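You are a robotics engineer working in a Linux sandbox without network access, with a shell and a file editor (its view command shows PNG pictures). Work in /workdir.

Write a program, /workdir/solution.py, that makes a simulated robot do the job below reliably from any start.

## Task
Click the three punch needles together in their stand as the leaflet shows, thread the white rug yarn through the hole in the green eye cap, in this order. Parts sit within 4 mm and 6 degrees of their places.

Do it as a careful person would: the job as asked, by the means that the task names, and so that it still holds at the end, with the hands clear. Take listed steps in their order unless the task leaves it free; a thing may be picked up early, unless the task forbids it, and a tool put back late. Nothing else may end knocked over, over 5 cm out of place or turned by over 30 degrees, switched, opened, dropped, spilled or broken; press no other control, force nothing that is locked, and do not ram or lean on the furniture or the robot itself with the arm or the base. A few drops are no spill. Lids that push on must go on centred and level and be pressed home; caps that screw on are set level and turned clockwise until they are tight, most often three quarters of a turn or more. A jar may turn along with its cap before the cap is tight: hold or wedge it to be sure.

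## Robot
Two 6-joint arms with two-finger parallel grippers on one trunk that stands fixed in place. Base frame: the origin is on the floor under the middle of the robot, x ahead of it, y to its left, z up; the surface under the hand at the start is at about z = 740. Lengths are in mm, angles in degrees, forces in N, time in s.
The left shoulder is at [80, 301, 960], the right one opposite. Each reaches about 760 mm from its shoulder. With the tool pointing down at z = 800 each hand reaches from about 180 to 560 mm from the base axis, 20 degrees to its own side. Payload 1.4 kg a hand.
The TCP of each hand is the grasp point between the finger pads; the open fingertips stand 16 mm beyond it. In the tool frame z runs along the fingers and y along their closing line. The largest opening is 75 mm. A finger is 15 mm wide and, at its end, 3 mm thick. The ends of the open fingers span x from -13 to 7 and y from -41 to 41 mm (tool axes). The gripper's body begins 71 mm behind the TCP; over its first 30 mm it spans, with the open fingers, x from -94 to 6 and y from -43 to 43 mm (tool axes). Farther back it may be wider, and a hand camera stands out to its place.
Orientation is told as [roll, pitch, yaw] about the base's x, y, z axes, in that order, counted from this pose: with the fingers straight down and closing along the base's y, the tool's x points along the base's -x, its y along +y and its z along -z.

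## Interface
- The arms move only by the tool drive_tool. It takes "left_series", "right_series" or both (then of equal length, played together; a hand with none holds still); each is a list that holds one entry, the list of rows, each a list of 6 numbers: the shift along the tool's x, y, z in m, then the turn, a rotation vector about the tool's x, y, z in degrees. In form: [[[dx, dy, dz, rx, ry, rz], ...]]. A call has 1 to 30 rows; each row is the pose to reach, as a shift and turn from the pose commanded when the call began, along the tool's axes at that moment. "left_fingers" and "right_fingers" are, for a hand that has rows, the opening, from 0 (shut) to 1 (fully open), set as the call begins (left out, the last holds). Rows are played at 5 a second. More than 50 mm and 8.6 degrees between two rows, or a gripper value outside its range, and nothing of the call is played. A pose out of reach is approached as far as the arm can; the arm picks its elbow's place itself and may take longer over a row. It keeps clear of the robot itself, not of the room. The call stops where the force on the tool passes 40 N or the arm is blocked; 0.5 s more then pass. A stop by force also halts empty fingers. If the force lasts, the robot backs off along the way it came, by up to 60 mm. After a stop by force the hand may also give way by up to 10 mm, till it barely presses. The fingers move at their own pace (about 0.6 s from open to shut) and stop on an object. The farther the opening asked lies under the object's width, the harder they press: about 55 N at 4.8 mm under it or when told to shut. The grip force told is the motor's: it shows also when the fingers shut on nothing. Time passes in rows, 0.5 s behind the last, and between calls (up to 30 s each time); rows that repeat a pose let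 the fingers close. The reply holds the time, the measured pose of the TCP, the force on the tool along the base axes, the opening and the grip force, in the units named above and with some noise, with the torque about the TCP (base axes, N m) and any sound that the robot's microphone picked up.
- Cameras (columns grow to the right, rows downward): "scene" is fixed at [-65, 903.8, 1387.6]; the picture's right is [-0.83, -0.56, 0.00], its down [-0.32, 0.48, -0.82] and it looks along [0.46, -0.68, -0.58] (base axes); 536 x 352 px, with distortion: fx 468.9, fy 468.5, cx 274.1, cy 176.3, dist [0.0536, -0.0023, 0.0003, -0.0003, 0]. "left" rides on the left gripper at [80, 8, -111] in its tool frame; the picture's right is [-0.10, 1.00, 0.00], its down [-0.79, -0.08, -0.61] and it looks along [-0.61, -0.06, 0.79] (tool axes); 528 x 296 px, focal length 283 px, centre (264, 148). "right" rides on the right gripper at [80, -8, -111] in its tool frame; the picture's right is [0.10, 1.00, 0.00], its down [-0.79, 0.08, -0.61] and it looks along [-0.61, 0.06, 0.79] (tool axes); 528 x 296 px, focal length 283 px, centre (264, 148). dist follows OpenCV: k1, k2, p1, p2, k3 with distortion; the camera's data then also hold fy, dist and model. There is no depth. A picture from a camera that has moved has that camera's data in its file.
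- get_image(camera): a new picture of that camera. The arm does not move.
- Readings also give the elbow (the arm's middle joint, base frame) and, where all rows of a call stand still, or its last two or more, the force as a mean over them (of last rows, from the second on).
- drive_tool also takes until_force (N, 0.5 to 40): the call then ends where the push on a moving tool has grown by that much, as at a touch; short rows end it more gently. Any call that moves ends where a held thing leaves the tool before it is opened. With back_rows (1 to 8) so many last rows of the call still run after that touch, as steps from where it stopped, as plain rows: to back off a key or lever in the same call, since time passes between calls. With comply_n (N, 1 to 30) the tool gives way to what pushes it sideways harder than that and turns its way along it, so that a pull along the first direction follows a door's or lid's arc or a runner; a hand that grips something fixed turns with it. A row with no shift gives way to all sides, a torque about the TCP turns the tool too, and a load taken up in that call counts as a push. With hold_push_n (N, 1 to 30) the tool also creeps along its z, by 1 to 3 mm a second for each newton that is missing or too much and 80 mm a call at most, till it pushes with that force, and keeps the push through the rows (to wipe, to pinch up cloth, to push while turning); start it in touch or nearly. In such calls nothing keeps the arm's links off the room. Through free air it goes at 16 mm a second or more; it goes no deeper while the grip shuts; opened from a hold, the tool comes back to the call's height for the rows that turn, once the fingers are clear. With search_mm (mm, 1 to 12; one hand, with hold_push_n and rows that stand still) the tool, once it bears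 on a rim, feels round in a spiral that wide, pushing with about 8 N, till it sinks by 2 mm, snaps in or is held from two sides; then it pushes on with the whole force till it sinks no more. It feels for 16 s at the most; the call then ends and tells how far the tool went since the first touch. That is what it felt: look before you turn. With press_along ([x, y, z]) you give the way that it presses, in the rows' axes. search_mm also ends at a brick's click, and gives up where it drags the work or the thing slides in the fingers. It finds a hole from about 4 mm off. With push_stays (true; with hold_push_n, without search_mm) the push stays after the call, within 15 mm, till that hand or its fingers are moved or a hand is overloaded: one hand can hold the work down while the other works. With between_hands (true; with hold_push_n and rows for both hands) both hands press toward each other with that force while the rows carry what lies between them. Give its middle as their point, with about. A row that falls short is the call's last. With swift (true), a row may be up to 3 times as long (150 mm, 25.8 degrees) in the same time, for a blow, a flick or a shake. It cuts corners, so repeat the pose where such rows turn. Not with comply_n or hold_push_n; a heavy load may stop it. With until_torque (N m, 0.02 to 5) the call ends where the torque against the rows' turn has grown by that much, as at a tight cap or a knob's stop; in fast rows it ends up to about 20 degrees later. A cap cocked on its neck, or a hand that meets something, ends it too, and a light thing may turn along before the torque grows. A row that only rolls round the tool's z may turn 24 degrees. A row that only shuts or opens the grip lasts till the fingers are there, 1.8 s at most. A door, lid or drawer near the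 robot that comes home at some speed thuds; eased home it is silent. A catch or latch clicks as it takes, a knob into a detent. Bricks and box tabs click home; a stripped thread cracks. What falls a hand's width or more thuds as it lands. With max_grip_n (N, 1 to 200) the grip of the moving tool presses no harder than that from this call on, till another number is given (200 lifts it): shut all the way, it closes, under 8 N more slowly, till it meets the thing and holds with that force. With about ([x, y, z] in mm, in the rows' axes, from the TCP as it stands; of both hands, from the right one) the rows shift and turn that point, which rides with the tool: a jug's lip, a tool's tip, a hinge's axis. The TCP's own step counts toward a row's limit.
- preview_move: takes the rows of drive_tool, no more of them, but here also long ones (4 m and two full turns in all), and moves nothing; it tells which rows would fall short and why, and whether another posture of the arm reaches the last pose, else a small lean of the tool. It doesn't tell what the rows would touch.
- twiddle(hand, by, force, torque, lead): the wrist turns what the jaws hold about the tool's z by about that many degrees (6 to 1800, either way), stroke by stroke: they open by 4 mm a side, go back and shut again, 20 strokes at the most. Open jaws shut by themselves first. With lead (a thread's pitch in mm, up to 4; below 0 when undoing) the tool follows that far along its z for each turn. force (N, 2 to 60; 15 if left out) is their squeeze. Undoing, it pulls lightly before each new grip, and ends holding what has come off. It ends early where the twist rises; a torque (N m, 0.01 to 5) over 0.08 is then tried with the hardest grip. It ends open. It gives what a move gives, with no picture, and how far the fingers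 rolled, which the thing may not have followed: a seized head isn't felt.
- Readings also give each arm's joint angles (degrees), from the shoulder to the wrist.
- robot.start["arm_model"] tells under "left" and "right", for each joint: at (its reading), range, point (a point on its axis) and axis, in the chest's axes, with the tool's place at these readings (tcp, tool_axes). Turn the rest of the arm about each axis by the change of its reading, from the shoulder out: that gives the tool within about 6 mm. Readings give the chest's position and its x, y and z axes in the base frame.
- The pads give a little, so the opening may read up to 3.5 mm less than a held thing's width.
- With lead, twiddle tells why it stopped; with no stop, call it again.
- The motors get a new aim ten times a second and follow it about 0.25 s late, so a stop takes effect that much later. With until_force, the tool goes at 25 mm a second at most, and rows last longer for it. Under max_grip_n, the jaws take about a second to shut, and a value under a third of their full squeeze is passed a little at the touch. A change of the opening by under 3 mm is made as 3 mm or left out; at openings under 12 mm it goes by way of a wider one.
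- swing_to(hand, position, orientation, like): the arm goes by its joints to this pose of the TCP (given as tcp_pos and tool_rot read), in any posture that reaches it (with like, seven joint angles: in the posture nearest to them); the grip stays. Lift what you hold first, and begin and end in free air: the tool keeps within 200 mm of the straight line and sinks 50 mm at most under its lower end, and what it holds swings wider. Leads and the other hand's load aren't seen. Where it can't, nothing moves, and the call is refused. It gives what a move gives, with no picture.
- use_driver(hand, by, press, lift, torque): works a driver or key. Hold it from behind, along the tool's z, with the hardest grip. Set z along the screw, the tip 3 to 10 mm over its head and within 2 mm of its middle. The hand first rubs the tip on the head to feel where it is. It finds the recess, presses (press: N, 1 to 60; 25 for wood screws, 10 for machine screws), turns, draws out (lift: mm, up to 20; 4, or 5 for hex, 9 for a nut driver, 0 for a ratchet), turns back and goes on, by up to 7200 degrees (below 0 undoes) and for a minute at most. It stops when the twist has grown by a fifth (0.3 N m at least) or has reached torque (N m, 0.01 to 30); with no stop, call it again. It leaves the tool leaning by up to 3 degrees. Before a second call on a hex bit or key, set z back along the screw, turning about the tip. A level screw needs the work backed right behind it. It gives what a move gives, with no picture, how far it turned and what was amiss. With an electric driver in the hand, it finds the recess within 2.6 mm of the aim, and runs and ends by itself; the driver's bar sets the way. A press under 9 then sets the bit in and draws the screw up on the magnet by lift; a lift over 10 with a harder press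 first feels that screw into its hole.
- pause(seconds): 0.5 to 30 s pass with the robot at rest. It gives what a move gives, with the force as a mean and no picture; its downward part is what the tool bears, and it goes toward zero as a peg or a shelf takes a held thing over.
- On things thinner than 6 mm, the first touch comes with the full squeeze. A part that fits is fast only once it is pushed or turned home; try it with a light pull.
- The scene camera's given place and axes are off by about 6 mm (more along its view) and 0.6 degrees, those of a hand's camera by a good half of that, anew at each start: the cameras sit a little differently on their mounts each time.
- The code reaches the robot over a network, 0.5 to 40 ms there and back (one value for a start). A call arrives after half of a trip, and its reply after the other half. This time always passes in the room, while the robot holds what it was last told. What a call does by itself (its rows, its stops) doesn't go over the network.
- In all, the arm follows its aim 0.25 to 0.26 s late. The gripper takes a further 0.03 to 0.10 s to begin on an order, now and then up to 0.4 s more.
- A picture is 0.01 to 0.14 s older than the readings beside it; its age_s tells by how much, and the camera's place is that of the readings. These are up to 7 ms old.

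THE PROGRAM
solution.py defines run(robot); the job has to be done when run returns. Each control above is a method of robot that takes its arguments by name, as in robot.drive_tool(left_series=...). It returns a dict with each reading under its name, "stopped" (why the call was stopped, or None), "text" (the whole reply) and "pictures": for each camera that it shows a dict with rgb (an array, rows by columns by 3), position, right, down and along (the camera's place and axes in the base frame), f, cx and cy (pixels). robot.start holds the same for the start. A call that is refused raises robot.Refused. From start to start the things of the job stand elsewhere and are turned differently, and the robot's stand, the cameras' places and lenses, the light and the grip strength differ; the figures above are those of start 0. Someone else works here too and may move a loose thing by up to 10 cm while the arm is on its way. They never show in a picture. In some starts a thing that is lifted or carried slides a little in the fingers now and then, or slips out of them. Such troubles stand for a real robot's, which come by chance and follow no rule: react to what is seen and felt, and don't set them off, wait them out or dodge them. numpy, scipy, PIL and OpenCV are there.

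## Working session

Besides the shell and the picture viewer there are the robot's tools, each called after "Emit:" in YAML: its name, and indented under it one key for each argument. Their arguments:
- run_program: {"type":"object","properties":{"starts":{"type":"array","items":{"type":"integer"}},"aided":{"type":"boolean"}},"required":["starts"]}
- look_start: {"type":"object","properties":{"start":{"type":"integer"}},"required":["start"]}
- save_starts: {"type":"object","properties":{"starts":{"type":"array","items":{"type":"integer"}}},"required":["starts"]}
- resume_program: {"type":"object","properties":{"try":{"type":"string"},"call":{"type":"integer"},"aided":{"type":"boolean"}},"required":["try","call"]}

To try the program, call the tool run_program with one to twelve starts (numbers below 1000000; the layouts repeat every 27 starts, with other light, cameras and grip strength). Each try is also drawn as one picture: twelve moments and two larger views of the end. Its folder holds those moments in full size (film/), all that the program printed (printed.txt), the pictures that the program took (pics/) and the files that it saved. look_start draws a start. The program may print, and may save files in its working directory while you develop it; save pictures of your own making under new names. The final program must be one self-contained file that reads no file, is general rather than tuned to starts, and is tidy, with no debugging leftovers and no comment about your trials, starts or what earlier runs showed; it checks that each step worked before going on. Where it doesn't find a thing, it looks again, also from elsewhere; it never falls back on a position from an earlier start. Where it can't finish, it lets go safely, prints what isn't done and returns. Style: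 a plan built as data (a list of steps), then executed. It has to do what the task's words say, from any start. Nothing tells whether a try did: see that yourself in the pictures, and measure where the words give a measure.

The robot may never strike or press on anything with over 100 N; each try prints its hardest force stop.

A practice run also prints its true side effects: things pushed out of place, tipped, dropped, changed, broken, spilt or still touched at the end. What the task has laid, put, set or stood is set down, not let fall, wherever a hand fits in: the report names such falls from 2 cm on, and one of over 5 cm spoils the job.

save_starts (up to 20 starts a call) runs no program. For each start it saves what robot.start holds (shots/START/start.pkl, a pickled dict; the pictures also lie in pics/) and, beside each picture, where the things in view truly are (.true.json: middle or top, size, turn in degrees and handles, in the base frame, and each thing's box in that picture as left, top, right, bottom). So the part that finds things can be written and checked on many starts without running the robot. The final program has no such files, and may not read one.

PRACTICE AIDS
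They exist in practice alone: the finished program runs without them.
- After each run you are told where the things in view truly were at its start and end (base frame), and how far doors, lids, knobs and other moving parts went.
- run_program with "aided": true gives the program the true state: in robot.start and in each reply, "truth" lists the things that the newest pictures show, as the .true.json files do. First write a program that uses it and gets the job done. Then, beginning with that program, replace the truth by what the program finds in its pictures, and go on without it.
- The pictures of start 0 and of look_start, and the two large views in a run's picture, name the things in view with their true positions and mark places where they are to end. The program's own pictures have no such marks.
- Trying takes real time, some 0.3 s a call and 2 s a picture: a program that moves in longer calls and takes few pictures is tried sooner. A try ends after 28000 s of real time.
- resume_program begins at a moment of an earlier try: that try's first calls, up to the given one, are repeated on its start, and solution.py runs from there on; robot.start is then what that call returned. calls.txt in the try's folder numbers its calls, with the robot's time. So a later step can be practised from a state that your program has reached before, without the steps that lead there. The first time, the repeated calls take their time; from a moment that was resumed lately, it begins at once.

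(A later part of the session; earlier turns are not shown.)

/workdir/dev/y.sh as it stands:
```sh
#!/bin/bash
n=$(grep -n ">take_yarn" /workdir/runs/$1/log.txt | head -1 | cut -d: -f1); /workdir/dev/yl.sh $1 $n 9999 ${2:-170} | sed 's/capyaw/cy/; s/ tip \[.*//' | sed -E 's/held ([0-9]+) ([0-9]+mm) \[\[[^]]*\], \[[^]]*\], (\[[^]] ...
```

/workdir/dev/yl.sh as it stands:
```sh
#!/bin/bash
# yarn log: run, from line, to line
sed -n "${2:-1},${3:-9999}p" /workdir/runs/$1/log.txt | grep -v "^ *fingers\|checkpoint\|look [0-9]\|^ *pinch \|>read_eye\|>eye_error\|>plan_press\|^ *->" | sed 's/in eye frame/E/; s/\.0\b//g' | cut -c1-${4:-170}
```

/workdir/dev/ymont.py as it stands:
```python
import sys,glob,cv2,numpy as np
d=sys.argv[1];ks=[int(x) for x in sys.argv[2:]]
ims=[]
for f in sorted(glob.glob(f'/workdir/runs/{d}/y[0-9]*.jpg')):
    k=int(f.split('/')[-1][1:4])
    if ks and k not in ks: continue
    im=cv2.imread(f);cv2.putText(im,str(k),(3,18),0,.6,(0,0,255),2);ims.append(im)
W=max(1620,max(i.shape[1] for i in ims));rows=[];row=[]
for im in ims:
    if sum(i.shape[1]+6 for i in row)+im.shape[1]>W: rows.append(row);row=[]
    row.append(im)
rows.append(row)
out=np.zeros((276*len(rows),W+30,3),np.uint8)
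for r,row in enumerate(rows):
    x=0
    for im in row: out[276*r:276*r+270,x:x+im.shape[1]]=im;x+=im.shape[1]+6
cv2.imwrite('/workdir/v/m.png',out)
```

Emit:
run_program:
  starts: [109,118,122,133,123,134,124,128,126,116,110,121]
  aided: true

```text
start 109: the program ran to its end; ended at 1667 s after 791 calls; force stops 0; side effects: none; picture: runs/042_start109/film.png
truly, at the start (base frame, mm): needle stand middle [450.0, 218.0, 763.0], turned -7.0 degrees; red needle point middle [506.0, 464.0, 748.0], turned 131.0 degrees; blue needle point middle [653.0, 502.0, 748.0], turned 6.0 degrees; green needle point middle [425.0, 331.0, 748.0], turned 66.0 degrees; red needle handle middle [442.0, -5.0, 753.0], turned -88.0 degrees; red eye cap middle [371.0, 445.0, 753.0], turned -154.0 degrees; blue needle handle middle [707.0, 165.0, 753.0], turned 87.0 degrees; blue eye cap middle [675.0, 244.0, 753.0], turned -30.0 degrees; green needle handle middle [431.0, 66.0, 753.0], turned -24.0 degrees; green eye cap middle [417.0, 433.0, 753.0], turned 177.0 degrees; white rug yarn middle [657.0, -64.0, 742.0]; handle rest middle [531.0, 0.0, 750.0], turned -90.0 degrees; point block middle [614.0, 413.0, 760.0], turned -94.0 degrees
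truly, at the end (base frame, mm): needle stand middle [450.0, 218.0, 763.0], turned -7.0 degrees; red needle point middle [506.0, 464.0, 748.0], turned 131.0 degrees; blue needle point middle [653.0, 502.0, 748.0], turned 6.0 degrees; green needle point middle [525.0, 216.0, 781.0], turned 15.0 degrees; red needle handle middle [442.0, -4.0, 753.0], turned -88.0 degrees; red eye cap middle [371.0, 445.0, 753.0], turned -154.0 degrees; blue needle handle middle [707.0, 165.0, 753.0], turned 87.0 degrees; blue eye cap middle [675.0, 244.0, 753.0], turned -30.0 degrees; green needle handle middle [525.0, 216.0, 845.0], turned 108.0 degrees; green eye cap middle [525.0, 216.0, 896.0], turned 175.0 degrees; white rug yarn middle [552.0, 52.0, 789.0]; handle rest middle [531.0, 0.0, 750.0], turned -90.0 degrees; point block middle [614.0, 413.0, 760.0], turned -94.0 degrees; needle leaflet middle [861.0, 275.0, 873.0], turned -97.0 degrees; rug wool skein middle [756.0, -65.0, 775.0], turned -73.0 degrees
   ~~^^^^^^^^^^^
  File "solution.py", line 3540, in execute
    step.action(cell, *step.arguments)
    ~~~~~~~~~~~^^^^^^^^^^^^^^^^^^^^^^^
  File "solution.py", line 3727, in call
    if cell.robot.n>CAP: raise RuntimeError('cap')
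                         ^^^^^^^^^^^^^^^^^^^^^^^^^
RuntimeError: cap

END calls 791 cpu 251 fails 6 left 3 ['turn the eye of the green cap across the stand']

start 118: the program ran to its end; ended at 1510 s after 772 calls; force stops 0; side effects: none; picture: runs/042_start118/film.png
truly, at the start (base frame, mm): needle stand middle [422.0, 63.0, 763.0], turned 162.0 degrees; red needle point middle [629.0, 37.0, 748.0], turned -20.0 degrees; blue needle point middle [546.0, 327.0, 748.0], turned 105.0 degrees; green needle point middle [499.0, 294.0, 748.0], turned 149.0 degrees; red needle handle middle [619.0, -101.0, 753.0], turned -128.0 degrees; red eye cap middle [682.0, 302.0, 753.0], turned 70.0 degrees; blue needle handle middle [467.0, -214.0, 753.0], turned -112.0 degrees; blue eye cap middle [397.0, 391.0, 753.0], turned 172.0 degrees; green needle handle middle [443.0, -306.0, 753.0], turned 144.0 degrees; green eye cap middle [568.0, -75.0, 753.0], turned 128.0 degrees; white rug yarn middle [590.0, -313.0, 746.0]; handle rest middle [531.0, -200.0, 750.0], turned -90.0 degrees; rug wool skein middle [620.0, -369.0, 776.0], turned -167.0 degrees; point block middle [553.0, 240.0, 760.0], turned -86.0 degrees
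truly, at the end (base frame, mm): needle stand middle [422.0, 63.0, 763.0], turned 162.0 degrees; red needle point middle [629.0, 37.0, 748.0], turned -20.0 degrees; green needle point middle [349.0, 78.0, 781.0], turned -34.0 degrees; red needle handle middle [619.0, -102.0, 753.0], turned -128.0 degrees; red eye cap middle [682.0, 302.0, 753.0], turned 70.0 degrees; blue needle handle middle [467.0, -214.0, 753.0], turned -112.0 degrees; blue eye cap middle [397.0, 391.0, 753.0], turned 172.0 degrees; green needle handle middle [349.0, 78.0, 845.0], turned -41.0 degrees; green eye cap middle [349.0, 78.0, 896.0], turned 143.0 degrees; white rug yarn middle [494.0, -108.0, 770.0]
   ~~^^^^^^^^^^^
  File "solution.py", line 3540, in execute
    step.action(cell, *step.arguments)
    ~~~~~~~~~~~^^^^^^^^^^^^^^^^^^^^^^^
  File "solution.py", line 3727, in call
    if cell.robot.n>CAP: raise RuntimeError('cap')
                         ^^^^^^^^^^^^^^^^^^^^^^^^^
RuntimeError: cap

END calls 772 cpu 250 fails 3 left 6 ['take the end of the yarn']

start 122: the program ran to its end; ended at 1151 s after 532 calls; force stops 0; side effects: none; picture: runs/042_start122/film.png
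truly, at the start (base frame, mm): needle stand middle [517.0, 127.0, 763.0], turned 1.0 degrees; red needle point middle [686.0, 212.0, 748.0], turned -144.0 degrees; blue needle point middle [450.0, 301.0, 748.0], turned 145.0 degrees; green needle point middle [721.0, 421.0, 748.0], turned 136.0 degrees; red needle handle middle [397.0, 50.0, 753.0], turned 65.0 degrees; red eye cap middle [605.0, 25.0, 753.0], turned -16.0 degrees; blue needle handle middle [424.0, -255.0, 753.0], turned 21.0 degrees; blue eye cap middle [424.0, 234.0, 753.0], turned -21.0 degrees; green needle handle middle [412.0, -199.0, 753.0], turned -145.0 degrees; green eye cap middle [504.0, 549.0, 753.0], turned 44.0 degrees; white rug yarn middle [667.0, -137.0, 756.0]; handle rest middle [495.0, -133.0, 750.0], turned -98.0 degrees; point block middle [581.0, 355.0, 760.0], turned -90.0 degrees
truly, at the end (base frame, mm): needle stand middle [517.0, 127.0, 763.0], turned 1.0 degrees; red needle point middle [686.0, 212.0, 748.0], turned -144.0 degrees; blue needle point middle [450.0, 301.0, 748.0], turned 145.0 degrees; red needle handle middle [397.0, 50.0, 753.0], turned 65.0 degrees; red eye cap middle [605.0, 25.0, 753.0], turned -16.0 degrees; blue needle handle middle [421.0, -259.0, 753.0], turned -126.0 degrees; blue eye cap middle [424.0, 234.0, 753.0], turned -21.0 degrees; green needle handle middle [593.0, 136.0, 845.0], turned -172.0 degrees; green eye cap middle [593.0, 136.0, 896.0], turned 1.0 degrees; white rug yarn middle [658.0, 14.0, 785.0]
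END calls 532 cpu 234 fails 1 left 0 []

start 133: the program ran to its end; ended at 1088 s after 542 calls; force stops 0; side effects: rug yarn is still touched; picture: runs/042_start133/film.png
truly, at the start (base frame, mm): needle stand middle [496.0, 280.0, 763.0], turned -90.0 degrees; red needle point middle [573.0, 512.0, 748.0], turned 9.0 degrees; blue needle point middle [607.0, 235.0, 748.0], turned 124.0 degrees; green needle point middle [607.0, 424.0, 748.0], turned 45.0 degrees; red needle handle middle [410.0, 188.0, 753.0], turned -15.0 degrees; red eye cap middle [406.0, 331.0, 753.0], turned 24.0 degrees; blue needle handle middle [402.0, 19.0, 753.0], turned -118.0 degrees; blue eye cap middle [336.0, 487.0, 753.0], turned 111.0 degrees; green needle handle middle [615.0, 157.0, 753.0], turned -79.0 degrees; green eye cap middle [421.0, 529.0, 753.0], turned -129.0 degrees; white rug yarn middle [645.0, 44.0, 742.0]; handle rest middle [481.0, 50.0, 750.0], turned -90.0 degrees; point block middle [531.0, 505.0, 760.0], turned -90.0 degrees
truly, at the end (base frame, mm): needle stand middle [496.0, 280.0, 763.0], turned -90.0 degrees; red needle point middle [573.0, 512.0, 748.0], turned 9.0 degrees; blue needle point middle [607.0, 235.0, 748.0], turned 124.0 degrees; green needle point middle [504.0, 205.0, 781.0], turned 105.0 degrees; red needle handle middle [410.0, 188.0, 753.0], turned -15.0 degrees; red eye cap middle [406.0, 331.0, 753.0], turned 24.0 degrees; blue needle handle middle [402.0, 19.0, 753.0], turned -118.0 degrees; blue eye cap middle [336.0, 487.0, 753.0], turned 111.0 degrees; green needle handle middle [504.0, 205.0, 845.0], turned -173.0 degrees; green eye cap middle [504.0, 205.0, 896.0], turned 90.0 degrees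; white rug yarn middle [592.0, 240.0, 805.0]; handle rest middle [481.0, 50.0, 750.0], turned -90.0 degrees; point block middle [531.0, 505.0, 760.0], turned -90.0 degrees; needle leaflet middle [815.0, 329.0, 873.0], turned -94.0 degrees; rug wool skein middle [734.0, 1.0, 775.0], turned -98.0 degrees
END calls 542 cpu 256 fails 8 left 5 ['push the yarn into the green eye']

start 123: the program ran to its end; ended at 1244 s after 673 calls; force stops 0; side effects: none; picture: runs/042_start123/film.png
truly, at the start (base frame, mm): needle stand middle [546.0, 180.0, 763.0], turned -90.0 degrees; red needle point middle [628.0, 142.0, 748.0], turned -71.0 degrees; blue needle point middle [429.0, 278.0, 748.0], turned 29.0 degrees; green needle point middle [489.0, 380.0, 748.0], turned 50.0 degrees; red needle handle middle [406.0, 74.0, 753.0], turned -179.0 degrees; red eye cap middle [516.0, 464.0, 753.0], turned -171.0 degrees; blue needle handle middle [665.0, 316.0, 753.0], turned 37.0 degrees; blue eye cap middle [442.0, 315.0, 753.0], turned 172.0 degrees; green needle handle middle [633.0, 77.0, 753.0], turned -150.0 degrees; green eye cap middle [426.0, 130.0, 753.0], turned 170.0 degrees; white rug yarn middle [692.0, -179.0, 742.0]; handle rest middle [531.0, -50.0, 750.0], turned -90.0 degrees; point block middle [581.0, 405.0, 760.0], turned -90.0 degrees
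truly, at the end (base frame, mm): needle stand middle [546.0, 180.0, 763.0], turned -90.0 degrees; red needle point middle [628.0, 142.0, 748.0], turned -71.0 degrees; blue needle point middle [429.0, 278.0, 748.0], turned 29.0 degrees; red needle handle middle [406.0, 74.0, 753.0], turned -179.0 degrees; red eye cap middle [516.0, 464.0, 753.0], turned -171.0 degrees; blue needle handle middle [665.0, 316.0, 753.0], turned 37.0 degrees; blue eye cap middle [442.0, 315.0, 753.0], turned 172.0 degrees; green needle handle middle [553.0, 105.0, 845.0], turned 126.0 degrees; green eye cap middle [553.0, 105.0, 896.0], turned 91.0 degrees; white rug yarn middle [603.0, 19.0, 783.0]
END calls 673 cpu 241 fails 1 left 0 []

start 134: the program ran to its end; ended at 2106 s after 1106 calls; force stops 0; side effects: none; picture: runs/042_start134/film.png
truly, at the start (base frame, mm): needle stand middle [373.0, 335.0, 763.0], turned 83.0 degrees; red needle point middle [576.0, 456.0, 748.0], turned -105.0 degrees; blue needle point middle [329.0, 559.0, 748.0], turned 39.0 degrees; green needle point middle [289.0, 546.0, 748.0], turned 75.0 degrees; red needle handle middle [384.0, 17.0, 753.0], turned 28.0 degrees; red eye cap middle [478.0, 337.0, 753.0], turned 45.0 degrees; blue needle handle middle [299.0, 187.0, 753.0], turned 175.0 degrees; blue eye cap middle [388.0, 506.0, 753.0], turned 92.0 degrees; green needle handle middle [549.0, 170.0, 753.0], turned -78.0 degrees; green eye cap middle [503.0, 255.0, 753.0], turned -55.0 degrees; white rug yarn middle [649.0, 24.0, 742.0]; point block middle [498.0, 481.0, 760.0], turned -108.0 degrees; handle rest middle [495.0, 49.0, 750.0], turned -94.0 degrees
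truly, at the end (base frame, mm): needle stand middle [373.0, 335.0, 763.0], turned 83.0 degrees; red needle point middle [576.0, 456.0, 748.0], turned -105.0 degrees; blue needle point middle [329.0, 559.0, 748.0], turned 39.0 degrees; green needle point middle [375.0, 410.0, 781.0], turned 54.0 degrees; red needle handle middle [376.0, 11.0, 753.0], turned -135.0 degrees; red eye cap middle [465.0, 259.0, 753.0], turned -103.0 degrees; blue needle handle middle [299.0, 187.0, 753.0], turned 175.0 degrees; blue eye cap middle [388.0, 506.0, 753.0], turned 92.0 degrees; green needle handle middle [375.0, 410.0, 845.0], turned 124.0 degrees; green eye cap middle [375.0, 410.0, 896.0], turned 84.0 degrees; white rug yarn middle [469.0, 209.0, 743.0]; point block middle [498.0, 481.0, 760.0], turned -108.0 degrees
   ~~^^^^^^^^^^^
  File "solution.py", line 3540, in execute
    step.action(cell, *step.arguments)
    ~~~~~~~~~~~^^^^^^^^^^^^^^^^^^^^^^^
  File "solution.py", line 3727, in call
    if cell.robot.n>CAP: raise RuntimeError('cap')
                         ^^^^^^^^^^^^^^^^^^^^^^^^^
RuntimeError: cap

END calls 1106 cpu 299 fails 3 left 6 ['take the end of the yarn']

start 124: the program ran to its end; ended at 884 s after 477 calls; force stops 0; side effects: none; picture: runs/042_start124/film.png
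truly, at the start (base frame, mm): needle stand middle [494.0, 86.0, 763.0], turned -84.0 degrees; red needle point middle [350.0, 238.0, 748.0], turned 110.0 degrees; blue needle point middle [452.0, 345.0, 748.0], turned -146.0 degrees; green needle point middle [448.0, 241.0, 748.0], turned 134.0 degrees; red needle handle middle [452.0, -236.0, 759.0], turned 177.0 degrees; red eye cap middle [655.0, 38.0, 753.0], turned 109.0 degrees; blue needle handle middle [451.0, -122.0, 759.0], turned 156.0 degrees; blue eye cap middle [417.0, 415.0, 753.0], turned 31.0 degrees; green needle handle middle [368.0, 153.0, 753.0], turned 127.0 degrees; green eye cap middle [712.0, 451.0, 753.0], turned -7.0 degrees; white rug yarn middle [579.0, -307.0, 755.0]; handle rest middle [501.0, -158.0, 750.0], turned -96.0 degrees; point block middle [531.0, 305.0, 760.0], turned -90.0 degrees
truly, at the end (base frame, mm): needle stand middle [494.0, 86.0, 763.0], turned -84.0 degrees; red needle point middle [350.0, 238.0, 748.0], turned 110.0 degrees; blue needle point middle [452.0, 345.0, 748.0], turned -146.0 degrees; red needle handle middle [452.0, -236.0, 759.0], turned 177.0 degrees; red eye cap middle [655.0, 38.0, 753.0], turned 109.0 degrees; blue needle handle middle [451.0, -122.0, 759.0], turned 156.0 degrees; blue eye cap middle [417.0, 415.0, 753.0], turned 31.0 degrees; green needle handle middle [509.0, 12.0, 845.0], turned 141.0 degrees; green eye cap middle [509.0, 12.0, 896.0], turned -85.0 degrees; white rug yarn middle [583.0, -95.0, 787.0]; point block middle [531.0, 305.0, 760.0], turned -90.0 degrees
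END calls 477 cpu 160 fails 0 left 0 []

start 128: the program ran to its end; ended at 835 s after 461 calls; force stops 0; side effects: none; picture: runs/042_start128/film.png
truly, at the start (base frame, mm): needle stand middle [398.0, 307.0, 763.0], turned 17.0 degrees; red needle point middle [497.0, 487.0, 765.0], turned -90.0 degrees; blue needle point middle [571.0, 163.0, 748.0], turned 156.0 degrees; green needle point middle [392.0, 567.0, 748.0], turned -107.0 degrees; red needle handle middle [502.0, 118.0, 758.0], turned 10.0 degrees; red eye cap middle [613.0, 435.0, 753.0], turned 131.0 degrees; blue needle handle middle [401.0, -64.0, 753.0], turned -56.0 degrees; blue eye cap middle [416.0, 500.0, 753.0], turned -141.0 degrees; green needle handle middle [408.0, 69.0, 759.0], turned 121.0 degrees; green eye cap middle [681.0, 152.0, 753.0], turned 117.0 degrees; white rug yarn middle [588.0, -42.0, 744.0]; handle rest middle [474.0, 23.0, 750.0], turned -92.0 degrees; point block middle [531.0, 505.0, 760.0], turned -90.0 degrees; rug wool skein middle [623.0, -24.0, 777.0], turned -141.0 degrees
truly, at the end (base frame, mm): needle stand middle [398.0, 307.0, 763.0], turned 17.0 degrees; red needle point middle [497.0, 487.0, 765.0], turned -90.0 degrees; blue needle point middle [571.0, 163.0, 748.0], turned 156.0 degrees; red needle handle middle [502.0, 118.0, 758.0], turned 10.0 degrees; red eye cap middle [613.0, 435.0, 753.0], turned 131.0 degrees; blue needle handle middle [393.0, -57.0, 753.0], turned 144.0 degrees; blue eye cap middle [416.0, 500.0, 753.0], turned -141.0 degrees; green needle handle middle [467.0, 336.0, 845.0], turned -79.0 degrees; green eye cap middle [467.0, 336.0, 896.0], turned -162.0 degrees; white rug yarn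 middle [556.0, 198.0, 785.0]; point block middle [531.0, 505.0, 760.0], turned -90.0 degrees
END calls 461 cpu 127 fails 0 left 0 []

start 126: the program ran to its end; ended at 896 s after 490 calls; force stops 0; side effects: none; picture: runs/042_start126/film.png
truly, at the start (base frame, mm): needle stand middle [496.0, 230.0, 763.0], turned -90.0 degrees; red needle point middle [487.0, 520.0, 748.0], turned -148.0 degrees; blue needle point middle [420.0, 160.0, 748.0], turned -84.0 degrees; green needle point middle [311.0, 526.0, 748.0], turned 117.0 degrees; red needle handle middle [380.0, 212.0, 753.0], turned -79.0 degrees; red eye cap middle [592.0, 484.0, 753.0], turned 109.0 degrees; blue needle handle middle [405.0, 5.0, 753.0], turned -62.0 degrees; blue eye cap middle [261.0, 232.0, 753.0], turned -23.0 degrees; green needle handle middle [600.0, 129.0, 753.0], turned 140.0 degrees; green eye cap middle [358.0, 295.0, 753.0], turned 3.0 degrees; white rug yarn middle [583.0, -57.0, 744.0]; handle rest middle [488.0, -17.0, 750.0], turned -78.0 degrees; point block middle [531.0, 455.0, 760.0], turned -90.0 degrees; rug wool skein middle [629.0, -71.0, 777.0], turned -104.0 degrees
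truly, at the end (base frame, mm): needle stand middle [496.0, 230.0, 763.0], turned -90.0 degrees; red needle point middle [487.0, 520.0, 748.0], turned -148.0 degrees; blue needle point middle [420.0, 160.0, 748.0], turned -84.0 degrees; green needle point middle [504.0, 155.0, 781.0], turned 34.0 degrees; red needle handle middle [380.0, 212.0, 753.0], turned -79.0 degrees; red eye cap middle [592.0, 484.0, 753.0], turned 109.0 degrees; blue needle handle middle [405.0, 5.0, 753.0], turned -62.0 degrees; blue eye cap middle [261.0, 232.0, 753.0], turned -23.0 degrees; green needle handle middle [504.0, 155.0, 845.0], turned 165.0 degrees; green eye cap middle [504.0, 155.0, 896.0], turned 91.0 degrees; white rug yarn middle [567.0, 74.0, 784.0]; point block middle [531.0, 455.0, 760.0], turned -90.0 degrees
END calls 490 cpu 154 fails 0 left 0 []

start 116: the program ran to its end; ended at 928 s after 477 calls; force stops 0; side effects: none; picture: runs/042_start116/film.png
truly, at the start (base frame, mm): needle stand middle [342.0, 175.0, 763.0], turned 76.0 degrees; red needle point middle [695.0, 449.0, 748.0], turned -86.0 degrees; blue needle point middle [565.0, 529.0, 748.0], turned 50.0 degrees; green needle point middle [459.0, 296.0, 748.0], turned -35.0 degrees; red needle handle middle [695.0, 63.0, 753.0], turned 80.0 degrees; red eye cap middle [353.0, 449.0, 753.0], turned -96.0 degrees; blue needle handle middle [585.0, 171.0, 753.0], turned 5.0 degrees; blue eye cap middle [486.0, 466.0, 753.0], turned 155.0 degrees; green needle handle middle [507.0, 90.0, 753.0], turned -55.0 degrees; green eye cap middle [411.0, 433.0, 753.0], turned -110.0 degrees; white rug yarn middle [612.0, -120.0, 742.0]; handle rest middle [481.0, -50.0,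 750.0], turned -90.0 degrees; point block middle [588.0, 399.0, 760.0], turned -88.0 degrees
truly, at the end (base frame, mm): needle stand middle [342.0, 175.0, 763.0], turned 76.0 degrees; red needle point middle [695.0, 449.0, 748.0], turned -86.0 degrees; blue needle point middle [565.0, 529.0, 748.0], turned 50.0 degrees; red needle handle middle [695.0, 63.0, 753.0], turned 80.0 degrees; red eye cap middle [353.0, 449.0, 753.0], turned -96.0 degrees; blue needle handle middle [585.0, 171.0, 753.0], turned 5.0 degrees; blue eye cap middle [486.0, 466.0, 753.0], turned 155.0 degrees; green needle handle middle [352.0, 250.0, 845.0], turned -36.0 degrees; green eye cap middle [352.0, 250.0, 896.0], turned 77.0 degrees; white rug yarn middle [487.0, 112.0, 784.0]
END calls 477 cpu 151 fails 1 left 0 []

start 110: the program ran to its end; ended at 1077 s after 550 calls; force stops 0; side effects: none; picture: runs/042_start110/film.png
truly, at the start (base frame, mm): needle stand middle [460.0, 79.0, 763.0], turned -1.0 degrees; red needle point middle [567.0, 187.0, 748.0], turned -150.0 degrees; blue needle point middle [594.0, 211.0, 748.0], turned 149.0 degrees; green needle point middle [652.0, 135.0, 748.0], turned 105.0 degrees; red needle handle middle [463.0, -75.0, 753.0], turned 180.0 degrees; red eye cap middle [509.0, 267.0, 753.0], turned 21.0 degrees; blue needle handle middle [647.0, 43.0, 753.0], turned 60.0 degrees; blue eye cap middle [447.0, 410.0, 753.0], turned 101.0 degrees; green needle handle middle [438.0, -164.0, 753.0], turned -40.0 degrees; green eye cap middle [419.0, 291.0, 753.0], turned 167.0 degrees; white rug yarn middle [625.0, -180.0, 742.0]; handle rest middle [531.0, -100.0, 750.0], turned -90.0 degrees; point block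 middle [581.0, 355.0, 760.0], turned -90.0 degrees
truly, at the end (base frame, mm): needle stand middle [460.0, 79.0, 763.0], turned -1.0 degrees; red needle point middle [567.0, 187.0, 748.0], turned -150.0 degrees; blue needle point middle [594.0, 211.0, 748.0], turned 149.0 degrees; green needle point middle [536.0, 86.0, 781.0], turned 42.0 degrees; red needle handle middle [463.0, -75.0, 753.0], turned 180.0 degrees; red eye cap middle [509.0, 267.0, 753.0], turned 21.0 degrees; blue needle handle middle [647.0, 43.0, 753.0], turned 60.0 degrees; blue eye cap middle [447.0, 410.0, 753.0], turned 101.0 degrees; green needle handle middle [536.0, 86.0, 845.0], turned 153.0 degrees; green eye cap middle [536.0, 86.0, 896.0], turned -177.0 degrees; white rug yarn middle [599.0, 26.0, 786.0]
END calls 550 cpu 161 fails 0 left 0 []

start 121: the program ran to its end; ended at 1545 s after 791 calls; force stops 0; side effects: none; picture: runs/042_start121/film.png
truly, at the start (base frame, mm): needle stand middle [489.0, 185.0, 763.0], turned -18.0 degrees; red needle point middle [606.0, 441.0, 748.0], turned 143.0 degrees; blue needle point middle [434.0, 386.0, 748.0], turned 107.0 degrees; green needle point middle [491.0, 568.0, 748.0], turned 140.0 degrees; red needle handle middle [364.0, -13.0, 753.0], turned -176.0 degrees; red eye cap middle [349.0, 422.0, 753.0], turned -62.0 degrees; blue needle handle middle [393.0, 27.0, 753.0], turned 157.0 degrees; blue eye cap middle [614.0, 340.0, 753.0], turned 156.0 degrees; green needle handle middle [437.0, -98.0, 753.0], turned 160.0 degrees; green eye cap middle [406.0, 567.0, 753.0], turned 113.0 degrees; white rug yarn middle [561.0, -117.0, 742.0]; handle rest middle [487.0, -48.0, 750.0], turned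 -80.0 degrees; point block middle [495.0, 426.0, 760.0], turned -100.0 degrees; rug wool skein middle [654.0, -151.0, 775.0], turned -92.0 degrees
truly, at the end (base frame, mm): needle stand middle [489.0, 185.0, 763.0], turned -18.0 degrees; red needle point middle [606.0, 441.0, 748.0], turned 143.0 degrees; blue needle point middle [434.0, 386.0, 748.0], turned 107.0 degrees; green needle point middle [563.0, 171.0, 781.0], turned -150.0 degrees; red needle handle middle [364.0, -13.0, 753.0], turned -176.0 degrees; red eye cap middle [349.0, 422.0, 753.0], turned -62.0 degrees; blue needle handle middle [393.0, 27.0, 753.0], turned 157.0 degrees; blue eye cap middle [614.0, 340.0, 753.0], turned 156.0 degrees; green needle handle middle [563.0, 171.0, 845.0], turned 79.0 degrees; green eye cap middle [560.0, 208.0, 799.0], turned 97.0 degrees; white rug yarn middle [561.0, -117.0, 742.0]; point block middle [495.0, 426.0, 760.0], turned -100.0 degrees; needle leaflet middle [802.0, 245.0, 873.0], turned -80.0 degrees; handle rest middle [487.0, -48.0, 750.0], turned -80.0 degrees; rug wool skein middle [654.0, -151.0, 775.0], turned -92.0 degrees
   ~~^^^^^^^^^^^
  File "solution.py", line 3540, in execute
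    step.action(cell, *step.arguments)
    ~~~~~~~~~~~^^^^^^^^^^^^^^^^^^^^^^^
  File "solution.py", line 3727, in call
    if cell.robot.n>CAP: raise RuntimeError('cap')
                         ^^^^^^^^^^^^^^^^^^^^^^^^^
RuntimeError: cap

END calls 791 cpu 110 fails 5 left 10 ['put the green cap in its place']
```

```bash
cd /workdir; grep -H ^PRINT runs/042_*/log.txt | sed 's/runs.042_start//; s/.log.txt:PRINT//' | cut -c1-150; grep -h "ENTERED" runs/042_*/log.txt | sort | uniq -c; grep -h "run_up\|run_on" runs/042_*/log.txt | awk '{$1=$1};1' | head -70 | cut -c1-120
```

```text
109 Could not push the yarn into the green eye: the yarn does not go into the eye
109 Could not draw the yarn through the green eye: the fingers catch the eye along with the yarn
109 Could not see that the yarn stays in the green eye: the yarn has slid back
109 Could not draw the yarn through the green eye: the fingers catch the eye along with the yarn
109 Could not draw the yarn through the green eye: the fingers catch the eye along with the yarn
109 Could not draw the yarn through the green eye: the fingers catch the eye along with the yarn
116 Could not push the yarn into the green eye: the yarn does not go into the eye
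118 Could not draw the yarn through the green eye: the fingers catch the eye along with the yarn
118 Could not draw the yarn through the green eye: the fingers catch the eye along with the yarn
118 Could not draw the yarn through the green eye: the fingers catch the eye along with the yarn
121 Could not put the green cap in its place: the left arm stopped short
121 While clearing the left hand: there is no place to lay the green cap
121 While clearing the left hand: there is no place to lay the green cap
121 While clearing the left hand: there is no place to lay the green cap
121 Could not put the green cap in its place: the green cap is not to be found
121 Could not put the green cap in its place: the green cap is not to be found
121 Could not put the green cap in its place: the green cap is not to be found
121 Could not put the green cap in its place: the green cap is not to be found
122 Could not put the green point in its place: the left arm cannot reach along that line
123 Could not take the end of the yarn: the right arm cannot reach along that line
133 Could not look the table over: the stand is not to be found
133 Could not take the end of the yarn: there is no place to lay the yarn
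133 While clearing the right hand: there is no place to lay the yarn
133 While clearing the right hand: there is no place to lay the yarn
133 While clearing the right hand: there is no place to lay the yarn
133 Could not push the yarn into the green eye: there is no place to lay the yarn
133 While clearing the right hand: there is no place to lay the yarn
133 While clearing the right hand: there is no place to lay the yarn
133 While clearing the right hand: there is no place to lay the yarn
133 Could not push the yarn into the green eye: there is no place to lay the yarn
133 While clearing the right hand: there is no place to lay the yarn
133 While clearing the right hand: there is no place to lay the yarn
133 While clearing the right hand: there is no place to lay the yarn
133 Could not push the yarn into the green eye: there is no place to lay the yarn
133 While clearing the right hand: there is no place to lay the yarn
133 While clearing the right hand: there is no place to lay the yarn
133 While clearing the right hand: there is no place to lay the yarn
133 Could not push the yarn into the green eye: there is no place to lay the yarn
133 While clearing the right hand: there is no place to lay the yarn
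133 While clearing the right hand: there is no place to lay the yarn
133 While clearing the right hand: there is no place to lay the yarn
133 Could not push the yarn into the green eye: there is no place to lay the yarn
133 While clearing the right hand: there is no place to lay the yarn
133 While clearing the right hand: there is no place to lay the yarn
133 While clearing the right hand: there is no place to lay the yarn
133 Could not push the yarn into the green eye: there is no place to lay the yarn
133 While clearing the right hand: there is no place to lay the yarn
133 While clearing the right hand: there is no place to lay the yarn
133 While clearing the right hand: there is no place to lay the yarn
134 Could not push the yarn into the green eye: the yarn does not go into the eye
134 Could not push the yarn into the green eye: the right arm stopped short
134 While clearing the right hand: the right arm stopped short
134 While clearing the left hand: no free way for the left arm
134 Could not push the yarn into the green eye: the yarn does not go into the eye
      8    ENTERED False
     30    ENTERED True
run_up calls 4 miss [0. 0.1 0.6] tip [ 5.9 -0.5 1. ] q [ 35. 69. 65. -39. 64. 95.]
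run_up calls 6 miss [-0.5 -0.3 -0.5] tip [6.3 0.8 2.8] q [ 34. 69. 63. -38. 64. 95.]
run_on 14 miss [ 0.2 1.3 -0.5] tip [-6.4 -1.8 0.1]
run_up calls 6 miss [ 0.3 -0.1 -0.6] tip [ 5.6 -0.4 2.5] q [ 35. 68. 65. -39. 64. 95.]
run_up calls 4 miss [ 0.5 -0.7 0.3] tip [5.1 0.2 2.6] q [ 34. 68. 65. -38. 64. 94.]
run_on 11 miss [-0.6 1.5 -0.1] tip [-5.3 -0.9 -0.9]
run_up calls 8 miss [0.5 0.4 0.6] tip [ 5.6 -0.9 0.8] q [ 34. 69. 61. -29. 60. 100.]
run_up calls 6 miss [-0.7 -0.2 0. ] tip [6.7 0.3 1.7] q [ 34. 69. 59. -27. 60. 100.]
run_on 13 miss [ 0.6 0.8 -0.3] tip [-7. -0.8 0.5]
run_on 7 miss [-1.6 1. -0.2] tip [-11.9 1.2 -0.7]
run_up calls 6 miss [ 0.1 0.8 -0.1] tip [-5.9 -1.3 2.2] q [ 30. 40. 105. -32. 38. -92.]
run_up calls 6 miss [ 0.5 -0.4 0.5] tip [-6.3 0.3 2. ] q [ 31. 41. 104. -33. 39. -92.]
run_on 12 miss [-0. 0.1 -0.5] tip [ 6.3 0. -0.2]
run_up calls 8 miss [-0.2 1. -0.8] tip [-5.5 -1.5 3.4] q [ 28. 46. 104. -44. 31. -91.]
run_up calls 8 miss [-0. -0.8 -0.3] tip [-5.8 0.2 2.6] q [ 29. 46. 104. -45. 31. -91.]
run_on 12 miss [-0.2 0. -1.3] tip [6.6 0.5 0.9]
run_up calls 8 miss [-0.8 -0.9 -0.2] tip [6.8 0.4 1.1] q [ 21. 74. 56. -33. 38. 83.]
run_up calls 8 miss [0.5 0.1 1.5] tip [ 5.4 -0.3 -0.4] q [ 21. 74. 57. -34. 37. 83.]
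run_on 12 miss [0.1 1. 0.4] tip [-6.6 -0.8 0.4]
run_on 7 miss [ 0.5 -0.8 1.8] tip [-13.9 3.5 -0.4]
run_up calls 6 miss [ 0.2 -0.6 -0.4] tip [6.4 1.6 0.8] q [-12. 18. 103. 65. 79. 48.]
run_on 12 miss [ 0.7 0.1 -0.3] tip [-6.6 -0.7 1.9]
run_up calls 4 miss [ 0. -0.2 -0.3] tip [6.1 1.1 0.7] q [-12. 18. 103. 64. 79. 48.]
run_on 11 miss [0.9 0. 0.2] tip [-6.6 -0.3 1.6]
run_up calls 2 miss [ 0.1 -0.1 -0.8] tip [6. 0.7 1.3] q [ -9. 16. 103. 60. 80. 33.]
run_on 14 miss [-0.3 1. -0.4] tip [-7.3 -1.3 2. ]
run_on 7 miss [0.1 0.6 0.3] tip [-14.3 -0.5 1.8]
run_up calls 4 miss [-0.7 0.1 0. ] tip [-6.4 -0.5 2.7] q [31. 37. 85. 25. 39. 31.]
run_up calls 6 miss [-0.2 -0.4 0. ] tip [-5.6 -0.8 3.1] q [31. 36. 86. 24. 39. 31.]
run_on 13 miss [0.3 0.8 0.4] tip [ 6.1 1.2 -1.8]
run_up calls 8 miss [ 0. -0. -1.5] tip [-5.9 0.5 3.2] q [35. 42. 67. 63. 68. 83.]
run_up calls 4 miss [ 0.3 -0.1 0.7] tip [-5.6 0. 1.3] q [35. 43. 66. 64. 68. 83.]
run_on 11 miss [-0.1 -0.5 -2. ] tip [ 6.5 -0.7 2. ]
run_up calls 4 miss [-0.3 0.4 -0.5] tip [-6.3 0.3 2.4] q [35. 43. 65. 64. 68. 83.]
run_on 13 miss [ 0.2 -0.7 0.6] tip [ 6.9 -0.6 -0.6]
run_on 6 miss [-0.5 -0.6 -1.4] tip [13. -2.5 -0.5]
run_up calls 6 miss [ 0.6 -0.4 0.1] tip [-6.3 -1.2 1.8] q [ 29. 53. 88. -39. 26. -100.]
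run_up calls 8 miss [-0.5 -0. -0.7] tip [-5.2 -0.6 3.2] q [ 29. 53. 89. -40. 27. -99.]
run_on 10 miss [-0.2 -0.1 -0.2] tip [ 6.5 0.8 -0.5]
run_up calls 4 miss [ 0.3 -0.3 0.4] tip [-6.1 0. 2.1] q [ 32. 57. 95. -69. 37. -79.]
run_on 10 miss [-0.1 -1.3 -0.5] tip [ 6.4 1.7 -0.1]
run_up calls 6 miss [-0.6 0.1 0.3] tip [-5.3 -0.5 1.8] q [ 32. 57. 95. -68. 37. -79.]
run_up calls 6 miss [ 0.7 -0.1 -0.4] tip [-6.5 -0.5 2.9] q [ 32. 56. 95. -68. 37. -79.]
run_on 13 miss [-0.1 -1.3 0.6] tip [ 6.4 2. -1.2]
run_on 7 miss [-0.9 0.4 -1.4] tip [12.6 0.2 -4.7]
run_up calls 4 miss [0.4 0.5 0.1] tip [ 6.4 -1. 1.9] q [ 43. 49. 108. -60. 131. 98.]
run_up calls 6 miss [ 0.6 -0.6 0. ] tip [ 5. -1.1 3.1] q [ 44. 48. 108. -60. 132. 99.]
run_up calls 4 miss [ 0.4 -0.5 0.2] tip [ 5.5 -0.2 0.7] q [ 44. 48. 108. -61. 132. 99.]
run_up calls 8 miss [ 0.1 -0.9 -0.9] tip [ 4.4 1.2 -0.6] q [ 43. 54. 105. -63. 132. 99.]
run_up calls 4 miss [-0.3 -0.7 0.1] tip [5.2 0.1 1.3] q [ 48. 56. 102. -64. 147. 111.]
run_up calls 4 miss [ 0.1 -0.2 -0. ] tip [5.8 0.2 1. ] q [ 48. 56. 102. -63. 146. 110.]
run_up calls 4 miss [ 0.3 -0.4 -0.5] tip [ 4.5 1.4 -1.4] q [ 47. 63. 96. -65. 146. 110.]
run_up calls 6 miss [ 0. 0.5 -0.6] tip [ 6.4 -0.4 2.5] q [ 48. 55. 102. -64. 147. 111.]
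run_up calls 4 miss [ 0.2 0.3 -0.2] tip [ 6.3 -0.5 1. ] q [ 44. 51. 107. -64. 135. 97.]
run_on 14 miss [-0.6 -1.5 -0.2] tip [-8. 0.9 1.4]
run_up calls 4 miss [-0.1 0.4 -0.7] tip [ 6.3 -0.4 1.9] q [ 45. 51. 107. -64. 135. 97.]
run_up calls 8 miss [-1.1 -1.1 -0.7] tip [4.9 1.1 1.8] q [ 45. 51. 106. -63. 135. 97.]
run_on 12 miss [-0.1 -0.7 0.9] tip [-7.2 0.1 -0.1]
run_up calls 4 miss [-0.5 -0.4 -0.5] tip [ 5.4 -0. 2.6] q [ 43. 51. 109. -67. 130. 102.]
run_up calls 4 miss [-0.2 -0.6 0.5] tip [ 5.4 -0.1 0.5] q [ 43. 52. 108. -67. 129. 102.]
run_on 15 miss [-0.1 0.1 -0.4] tip [-6.4 0.4 1.4]
run_on 8 miss [-0.8 -0.2 1. ] tip [-13.8 -0.1 -0.8]
run_up calls 4 miss [0.1 0. 0.7] tip [6. 0.6 0.1] q [ 36. 31. 133. -61. 117. 90.]
run_up calls 8 miss [-0.2 -0.4 -1. ] tip [5.5 0.7 2.5] q [ 36. 30. 134. -60. 117. 90.]
run_on 12 miss [ 0.1 -0.4 1.1] tip [-6.9 -0.5 -0.6]
run_up calls 8 miss [-0. -0.4 0.7] tip [5.6 0.2 0.2] q [ 36. 31. 134. -60. 117. 90.]
run_on 11 miss [ 0. 0.1 -1.7] tip [-6.4 -0.2 2.9]
run_up calls 8 miss [-0.4 -1. -1.5] tip [5. 0.3 3. ] q [ 40. 31. 133. -59. 130. 93.]
run_on 13 miss [-0.4 -0. -0.9] tip [-6.5 0.5 1.5]
run_on 8 miss [ 0.4 -0.5 1.7] tip [-13.6 0.8 -4.4]
```

```bash
cd /workdir; dev/y.sh 042_start109 150 | grep -v "run_up\|run_on" | cut -c1-130
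```

```text
>take_yarn [call 260]
   feed left 0.26 ('in', 47)
   feed right 0.36 ('in', 85)
   yarn end [ 575. -196.  742.] dir -91 len 729
  >pinch_yarn right out32 side1 [-18.  10.   5.] s0.26 [call 264]
     held 81 30mm [32.3, -0.1, 21.4] E [[121.5, -366.5, -111.1], [138.7, -390.8, -111]] cy 173
     held 83 30mm [32.4, -0.2, 21.5] E [[107.4, -373.8, -105.9], [124.7, -398.2, -105.9]] cy 173
>feed_yarn [call 295]
   feed right 0 None
  >lay_yarn [call 295]
PRINT Could not push the yarn into the green eye: the yarn does not go into the eye
>take_yarn [call 304]
   feed left 0.25 ('in', 49)
   feed right 0.35 ('in', 90)
   yarn end [374.  80. 742.] dir 147 len 66
  >pinch_yarn right out38 side1 [ 6. -5. -2.] s0.81 [call 306]
     held 87 38mm [45.8, -0.3, 10.7] E [[-82.2, -164.7, -111.2], [-114, -144.6, -111.3]] cy 173
     held 89 40mm [47.7, -1.1, 10.6] E [[-92.9, -177.8, -104.9], [-126.8, -157.4, -104.9]] cy 173
>feed_yarn [call 336]
   feed right 0.44 ('in', 85)
   held 94 36mm [43.2, -5.2, 11.1] E [[53.3, -9.1, -3.8], [19.4, 0.7, -4.9]] cy 173
  >enter_eye [call 344]
     held 98 40mm [45.3, -8.7, 9.3] E [[39.1, -9.6, 1.2], [2.2, -0.8, -2.9]] cy 173
     held 102 38mm [44.6, -7.7, 10.4] E [[42.7, -7.3, 6.5], [6.9, 2.3, 3.2]] cy 173
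     held 106 38mm [44.2, -8, 11.4] E [[29.4, -10.8, 4], [-5.7, -0.5, -0.7]] cy 173
   ENTERED True
   held 111 36mm [43, -7.2, 11.8] E [[54.4, -7.9, 5.3], [20.8, 2.4, 2.2]] cy 173
  >enter_eye [call 380]
     held 115 38mm [43.5, -9.4, 12.7] E [[39, -8.8, 4.9], [4.6, 1.3, -0.2]] cy 173
     held 119 38mm [44.3, -8.3, 11] E [[39.1, -10.3, 7.7], [3.8, -0.5, 3.7]] cy 173
     held 123 38mm [43.8, -8.3, 10.3] E [[29.9, -10.5, 3], [-5.2, -1.4, -1]] cy 173
   ENTERED True
   feed right 0.41 ('in', 79)
   held 129 36mm [43.1, -7.1, 12.1] E [[55.2, -9, -0.1], [21.8, 2, 2.6]] cy 173
  >enter_eye [call 418]
     held 133 38mm [43.7, -10.2, 11.8] E [[39, -10.2, -2], [3.6, -0.4, -2.2]] cy 173
     held 137 38mm [44.3, -9.4, 11.5] E [[41.4, -10.1, 1.3], [5.9, 0.7, 2.2]] cy 173
     held 141 38mm [44, -9, 12] E [[28.2, -11.1, -0.7], [-6.8, 0.1, 0.4]] cy 173
   ENTERED True
  >push_in [call 450]
     held 145 38mm [43.4, -10.6, 11.2] E [[5.3, -2.4, -0.3], [-30.3, 5.7, -0.1]] cy 173
>draw_yarn [call 461]
  >hand_over [call 461]
     take left 1 [-19.   6.   3.]
    >take_end left [call 461]
    >leave_yarn right [call 470]
     pull left 83 [-91.  41.   1.]
    >leave_yarn left [call 476]
  >hanging_end [call 480]
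     through 151 [(24, [-8, 18, 6]), (70, [14, -37, -50])] cy 172
   take left 1 [-5.  8.  6.]
   take right 0.46 [-6. 10.  7.]
  >take_end left [call 494]
   pull left 91 [-94. -35.   7.]
  >leave_yarn left [call 504]
  >hanging_end [call 507]
     through 157 [(24, [-1, 18, 10]), (70, [16, -37, -55])] cy 170
   take left 0.99 [-2.  9.  6.]
   take right 0.52 [-2.  9.  6.]
  >take_end left [call 519]
PRINT Could not draw the yarn through the green eye: the fingers catch the eye along with the yarn
>take_yarn [call 536]
>feed_yarn [call 536]
>draw_yarn [call 536]
  >hanging_end [call 536]
     through 163 [(22, [-7, 14, 10]), (70, [21, -41, -53])] cy 172
   take left 0.99 [-3.  3.  7.]
   take right 0.81 [-4.  6.  9.]
  >take_end left [call 549]
   pull left 93 [-98. -32.  11.]
  >leave_yarn left [call 564]
  >hanging_end [call 567]
     through 169 [(26, [1, 17, 13]), (70, [13, -33, -55])] cy 165
   take left 1 [-2.  8.  9.]
   take right 0.78 [-2.  6.  8.]
  >take_end left [call 580]
   pull left 89 [-90.  48. -17.]
  >leave_yarn left [call 591]
  >hanging_end [call 595]
     through 175 [(24, [5, 16, 11]), (70, [10, -34, -59])] cy 156
   take left 0.98 [1. 7. 8.]
   take right 0.65 [0. 6. 7.]
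  >take_end left [call 608]
   pull left 91 [-93.  43.  -7.]
  >leave_yarn left [call 618]
  >hanging_end [call 622]
     through 181 [(70, [12, 11, -66]), (66, [9, -28, -41])] cy 156
>square_eye green cap [call 630]
   eye error -17
  >close_on green cap left p20 r320 s0.23 w24 o44 d20 k0 [call 635]
   eye error -0
>check_yarn [call 657]
  >hanging_end [call 657]
     through 193 [(18, [-4, 15, 7]), (70, [23, -33, -53])] cy 173
PRINT Could not see that the yarn stays in the green eye: the yarn has slid back
>take_yarn [call 668]
>feed_yarn [call 668]
>draw_yarn [call 668]
  >hanging_end [call 668]
     through 197 [(20, [-4, 13, 7]), (70, [23, -36, -55])] cy 173
   take left 1 [-2.  4.  5.]
   take right 0.36 [-3.  7.  6.]
  >take_end left [call 679]
PRINT Could not draw the yarn through the green eye: the fingers catch the eye along with the yarn
>take_yarn [call 694]
>feed_yarn [call 694]
>draw_yarn [call 694]
  >hanging_end [call 694]
     through 203 [(20, [-5, 15, 5]), (70, [22, -38, -52])] cy 172
   take left 0.9 [-3.  6.  4.]
   take right 0.05 [-4.  9.  4.]
  >take_end left [call 706]
PRINT Could not draw the yarn through the green eye: the fingers catch the eye along with the yarn
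>take_yarn [call 724]
>feed_yarn [call 724]
>draw_yarn [call 724]
  >hanging_end [call 724]
     through 209 [(18, [-5, 11, 7]), (70, [22, -38, -54])] cy 179
   take left 0.93 [-2.  3.  3.]
   take right 0.13 [-4.  8.  6.]
  >take_end left [call 736]
PRINT Could not draw the yarn through the green eye: the fingers catch the eye along with the yarn
>take_yarn [call 755]
>feed_yarn [call 755]
>draw_yarn [call 755]
  >hanging_end [call 755]
     through 215 [(18, [-5, 14, 9]), (70, [18, -27, -45])] cy 179
   take left 0.99 [-3.  4.  6.]
   take right 0.42 [-4.  8.  7.]
  >take_end left [call 767]
   pull left 97 [-86.  34. -49.]
  >leave_yarn left [call 777]
  >hanging_end [call 781]
     through 221 [(70, [-27, 20, -57]), (70, [5, -43, -48])] cy 175
```

```bash
cd /workdir; dev/y.sh 042_start118 150 | grep -v "run_up\|run_on" | cut -c1-130
```

```text
>take_yarn [call 350]
   feed left 0.49 ('out', 16)
   feed right 0.5 ('out', 40)
   yarn end [ 660. -274.  742.] dir 60 len 261
  >pinch_yarn right out160 side-1 [-24. -22.   2.] s0.36 [call 355]
     held 97 0mm [11.1, -0, 11.8] E [[-306, 311.5, -112], [-306, 311.5, -112]] cy 159
     held 99 0mm [11.1, -0, 11.8] E [[-298.6, 297.2, -104.6], [-298.6, 297.2, -104.6]] cy 159
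   yarn end [ 660. -276.  742.] dir 60 len 93
  >pinch_yarn right out30 side-1 [-27.  17.   9.] s0.09 [call 384]
     held 103 68mm [-5.7, 59.5, 14.7] E [[-409.3, 282.3, -113.9], [-356.2, 309, -122.2]] cy 159
     held 105 68mm [-10, 53.8, 13.4] E [[-395.5, 288.2, -103.1], [-344.5, 307.9, -110.7]] cy 159
  >lay_yarn [call 414]
   yarn end [460. -89. 742.] dir 96 len 78
  >pinch_yarn right out35 side1 [-11.  -0.  -1.] s0.91 [call 446]
     held 118 36mm [41.3, -10.3, 13.8] E [[-180, 156.6, -113.2], [-160.1, 126.7, -113.2]] cy 159
     held 120 36mm [41.3, -10.3, 13.8] E [[-164.1, 162.3, -103.9], [-144.3, 132.4, -103.9]] cy 159
>feed_yarn [call 473]
   feed right 0.4 ('out', 50)
   held 125 36mm [39.1, -3.4, 27] E [[-52.9, 2.3, 13.1], [-25.4, -12.9, -2.6]] cy 159
   feed right 0.27 ('out', 56)
   held 130 36mm [38.2, -5.2, 28.2] E [[-53.9, -5.5, 12.8], [-22, -0.4, -1.6]] cy 159
  >enter_eye [call 494]
     held 134 36mm [37.2, -4.5, 29.9] E [[-37.8, -7.1, 17], [-6.3, -2.7, 2.6]] cy 159
     held 138 36mm [37.4, -5, 29] E [[-36.7, -5.4, 17.6], [-5.6, -0.4, 3.3]] cy 159
     held 142 34mm [36.4, -2.7, 28.2] E [[-24.9, -4.2, 12.4], [5.7, -0.1, 0.4]] cy 159
   ENTERED True
   feed right 0.44 ('out', 21)
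   held 148 36mm [37.9, -10, 26.2] E [[-49.2, 15.9, 2.9], [-15.6, 6.8, 0]] cy 159
  >enter_eye [call 536]
     held 152 36mm [36.4, -13.5, 25.7] E [[-39.3, 10, 6.6], [-5, 4.5, 2.3]] cy 159
     held 156 36mm [36.7, -14, 25.7] E [[-39.3, 5.7, 4], [-4.8, 0.6, 0.8]] cy 159
     held 160 36mm [35.5, -13.9, 27.3] E [[-28, 4.8, 6.3], [6.2, -0.3, 0.2]] cy 159
   ENTERED True
   held 165 36mm [36.6, -14.4, 25.8] E [[-53.8, 7.1, 1.6], [-19.1, 2.4, -1.6]] cy 159
  >enter_eye [call 575]
     held 169 36mm [36.5, -13.5, 26.2] E [[-40.3, 5.2, 5.7], [-6, -0.3, 2]] cy 159
     held 173 36mm [36.4, -14, 26.4] E [[-27, 5.1, 2.9], [7.5, 0.2, -0.8]] cy 159
   ENTERED True
  >push_in [call 590]
     held 177 36mm [37, -13.3, 26.2] E [[-5.9, 0.1, 1.3], [28.8, -5, -1.6]] cy 159
>draw_yarn [call 599]
  >hand_over [call 599]
     take left 1 [17. -4.  2.]
    >take_end left [call 599]
    >leave_yarn right [call 608]
     pull left 85 [102.  -0.  -2.]
    >leave_yarn left [call 613]
  >hanging_end [call 617]
     through 183 None cy 159
     through 187 [(22, [18, -1, 13]), (60, [-17, 2, -42])] cy 159
   take left 0.94 [ 9. -1.  9.]
   take right 0.99 [ 5. -0.  7.]
  >take_end right [call 639]
   pull right 93 [ 90.   0. -46.]
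  >leave_yarn right [call 655]
  >hanging_end [call 660]
     through 193 [(22, [14, -1, 14]), (70, [-42, 4, -54])] cy 173
   take left 0.98 [ 7. -1.  8.]
   take right 1 [ 7. -1.  8.]
  >take_end right [call 670]
   pull right 93 [100.  14. -31.]
  >leave_yarn right [call 684]
  >hanging_end [call 688]
     through 199 [(14, [7, 4, 10]), (70, [-38, 0, -57])] cy 175
   take left 0.6 [3. 2. 6.]
   take right 0.42 [2. 2. 5.]
  >take_end left [call 696]
PRINT Could not draw the yarn through the green eye: the fingers catch the eye along with the yarn
>take_yarn [call 710]
>feed_yarn [call 710]
>draw_yarn [call 710]
  >hanging_end [call 710]
     through 205 None cy 165
     through 209 None cy 165
     through 210 [(14, [7, 3, 9]), (64, [-35, 4, -53])] cy 165
   take left 0.35 [4. 2. 6.]
   take right 0.53 [3. 2. 5.]
  >take_end right [call 729]
PRINT Could not draw the yarn through the green eye: the fingers catch the eye along with the yarn
>take_yarn [call 746]
>feed_yarn [call 746]
>draw_yarn [call 746]
  >hanging_end [call 746]
     through 216 [(10, [4, 3, 8]), (70, [-38, 3, -57])] cy -160
   take left 0.3 [1. 2. 5.]
   take right 0.25 [1. 2. 5.]
  >take_end left [call 756]
PRINT Could not draw the yarn through the green eye: the fingers catch the eye along with the yarn
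```

```bash
cd /workdir; python3 dev/ymont.py 042_start109 145 151 157 181 221; cp v/m.png v/m1.png; python3 dev/ymont.py 042_start118 177 183 187 193 199; python3 -c "
import cv2,numpy as np
a,b=cv2.imread('v/m1.png'),cv2.imread('v/m.png');h=max(len(a),len(b));f=lambda x:np.pad(x,((0,h-len(x)),(0,0),(0,0)));cv2.imwrite('v/m.png',np.hstack([f(a),f(b)]))"
```

```text
(no output)
```

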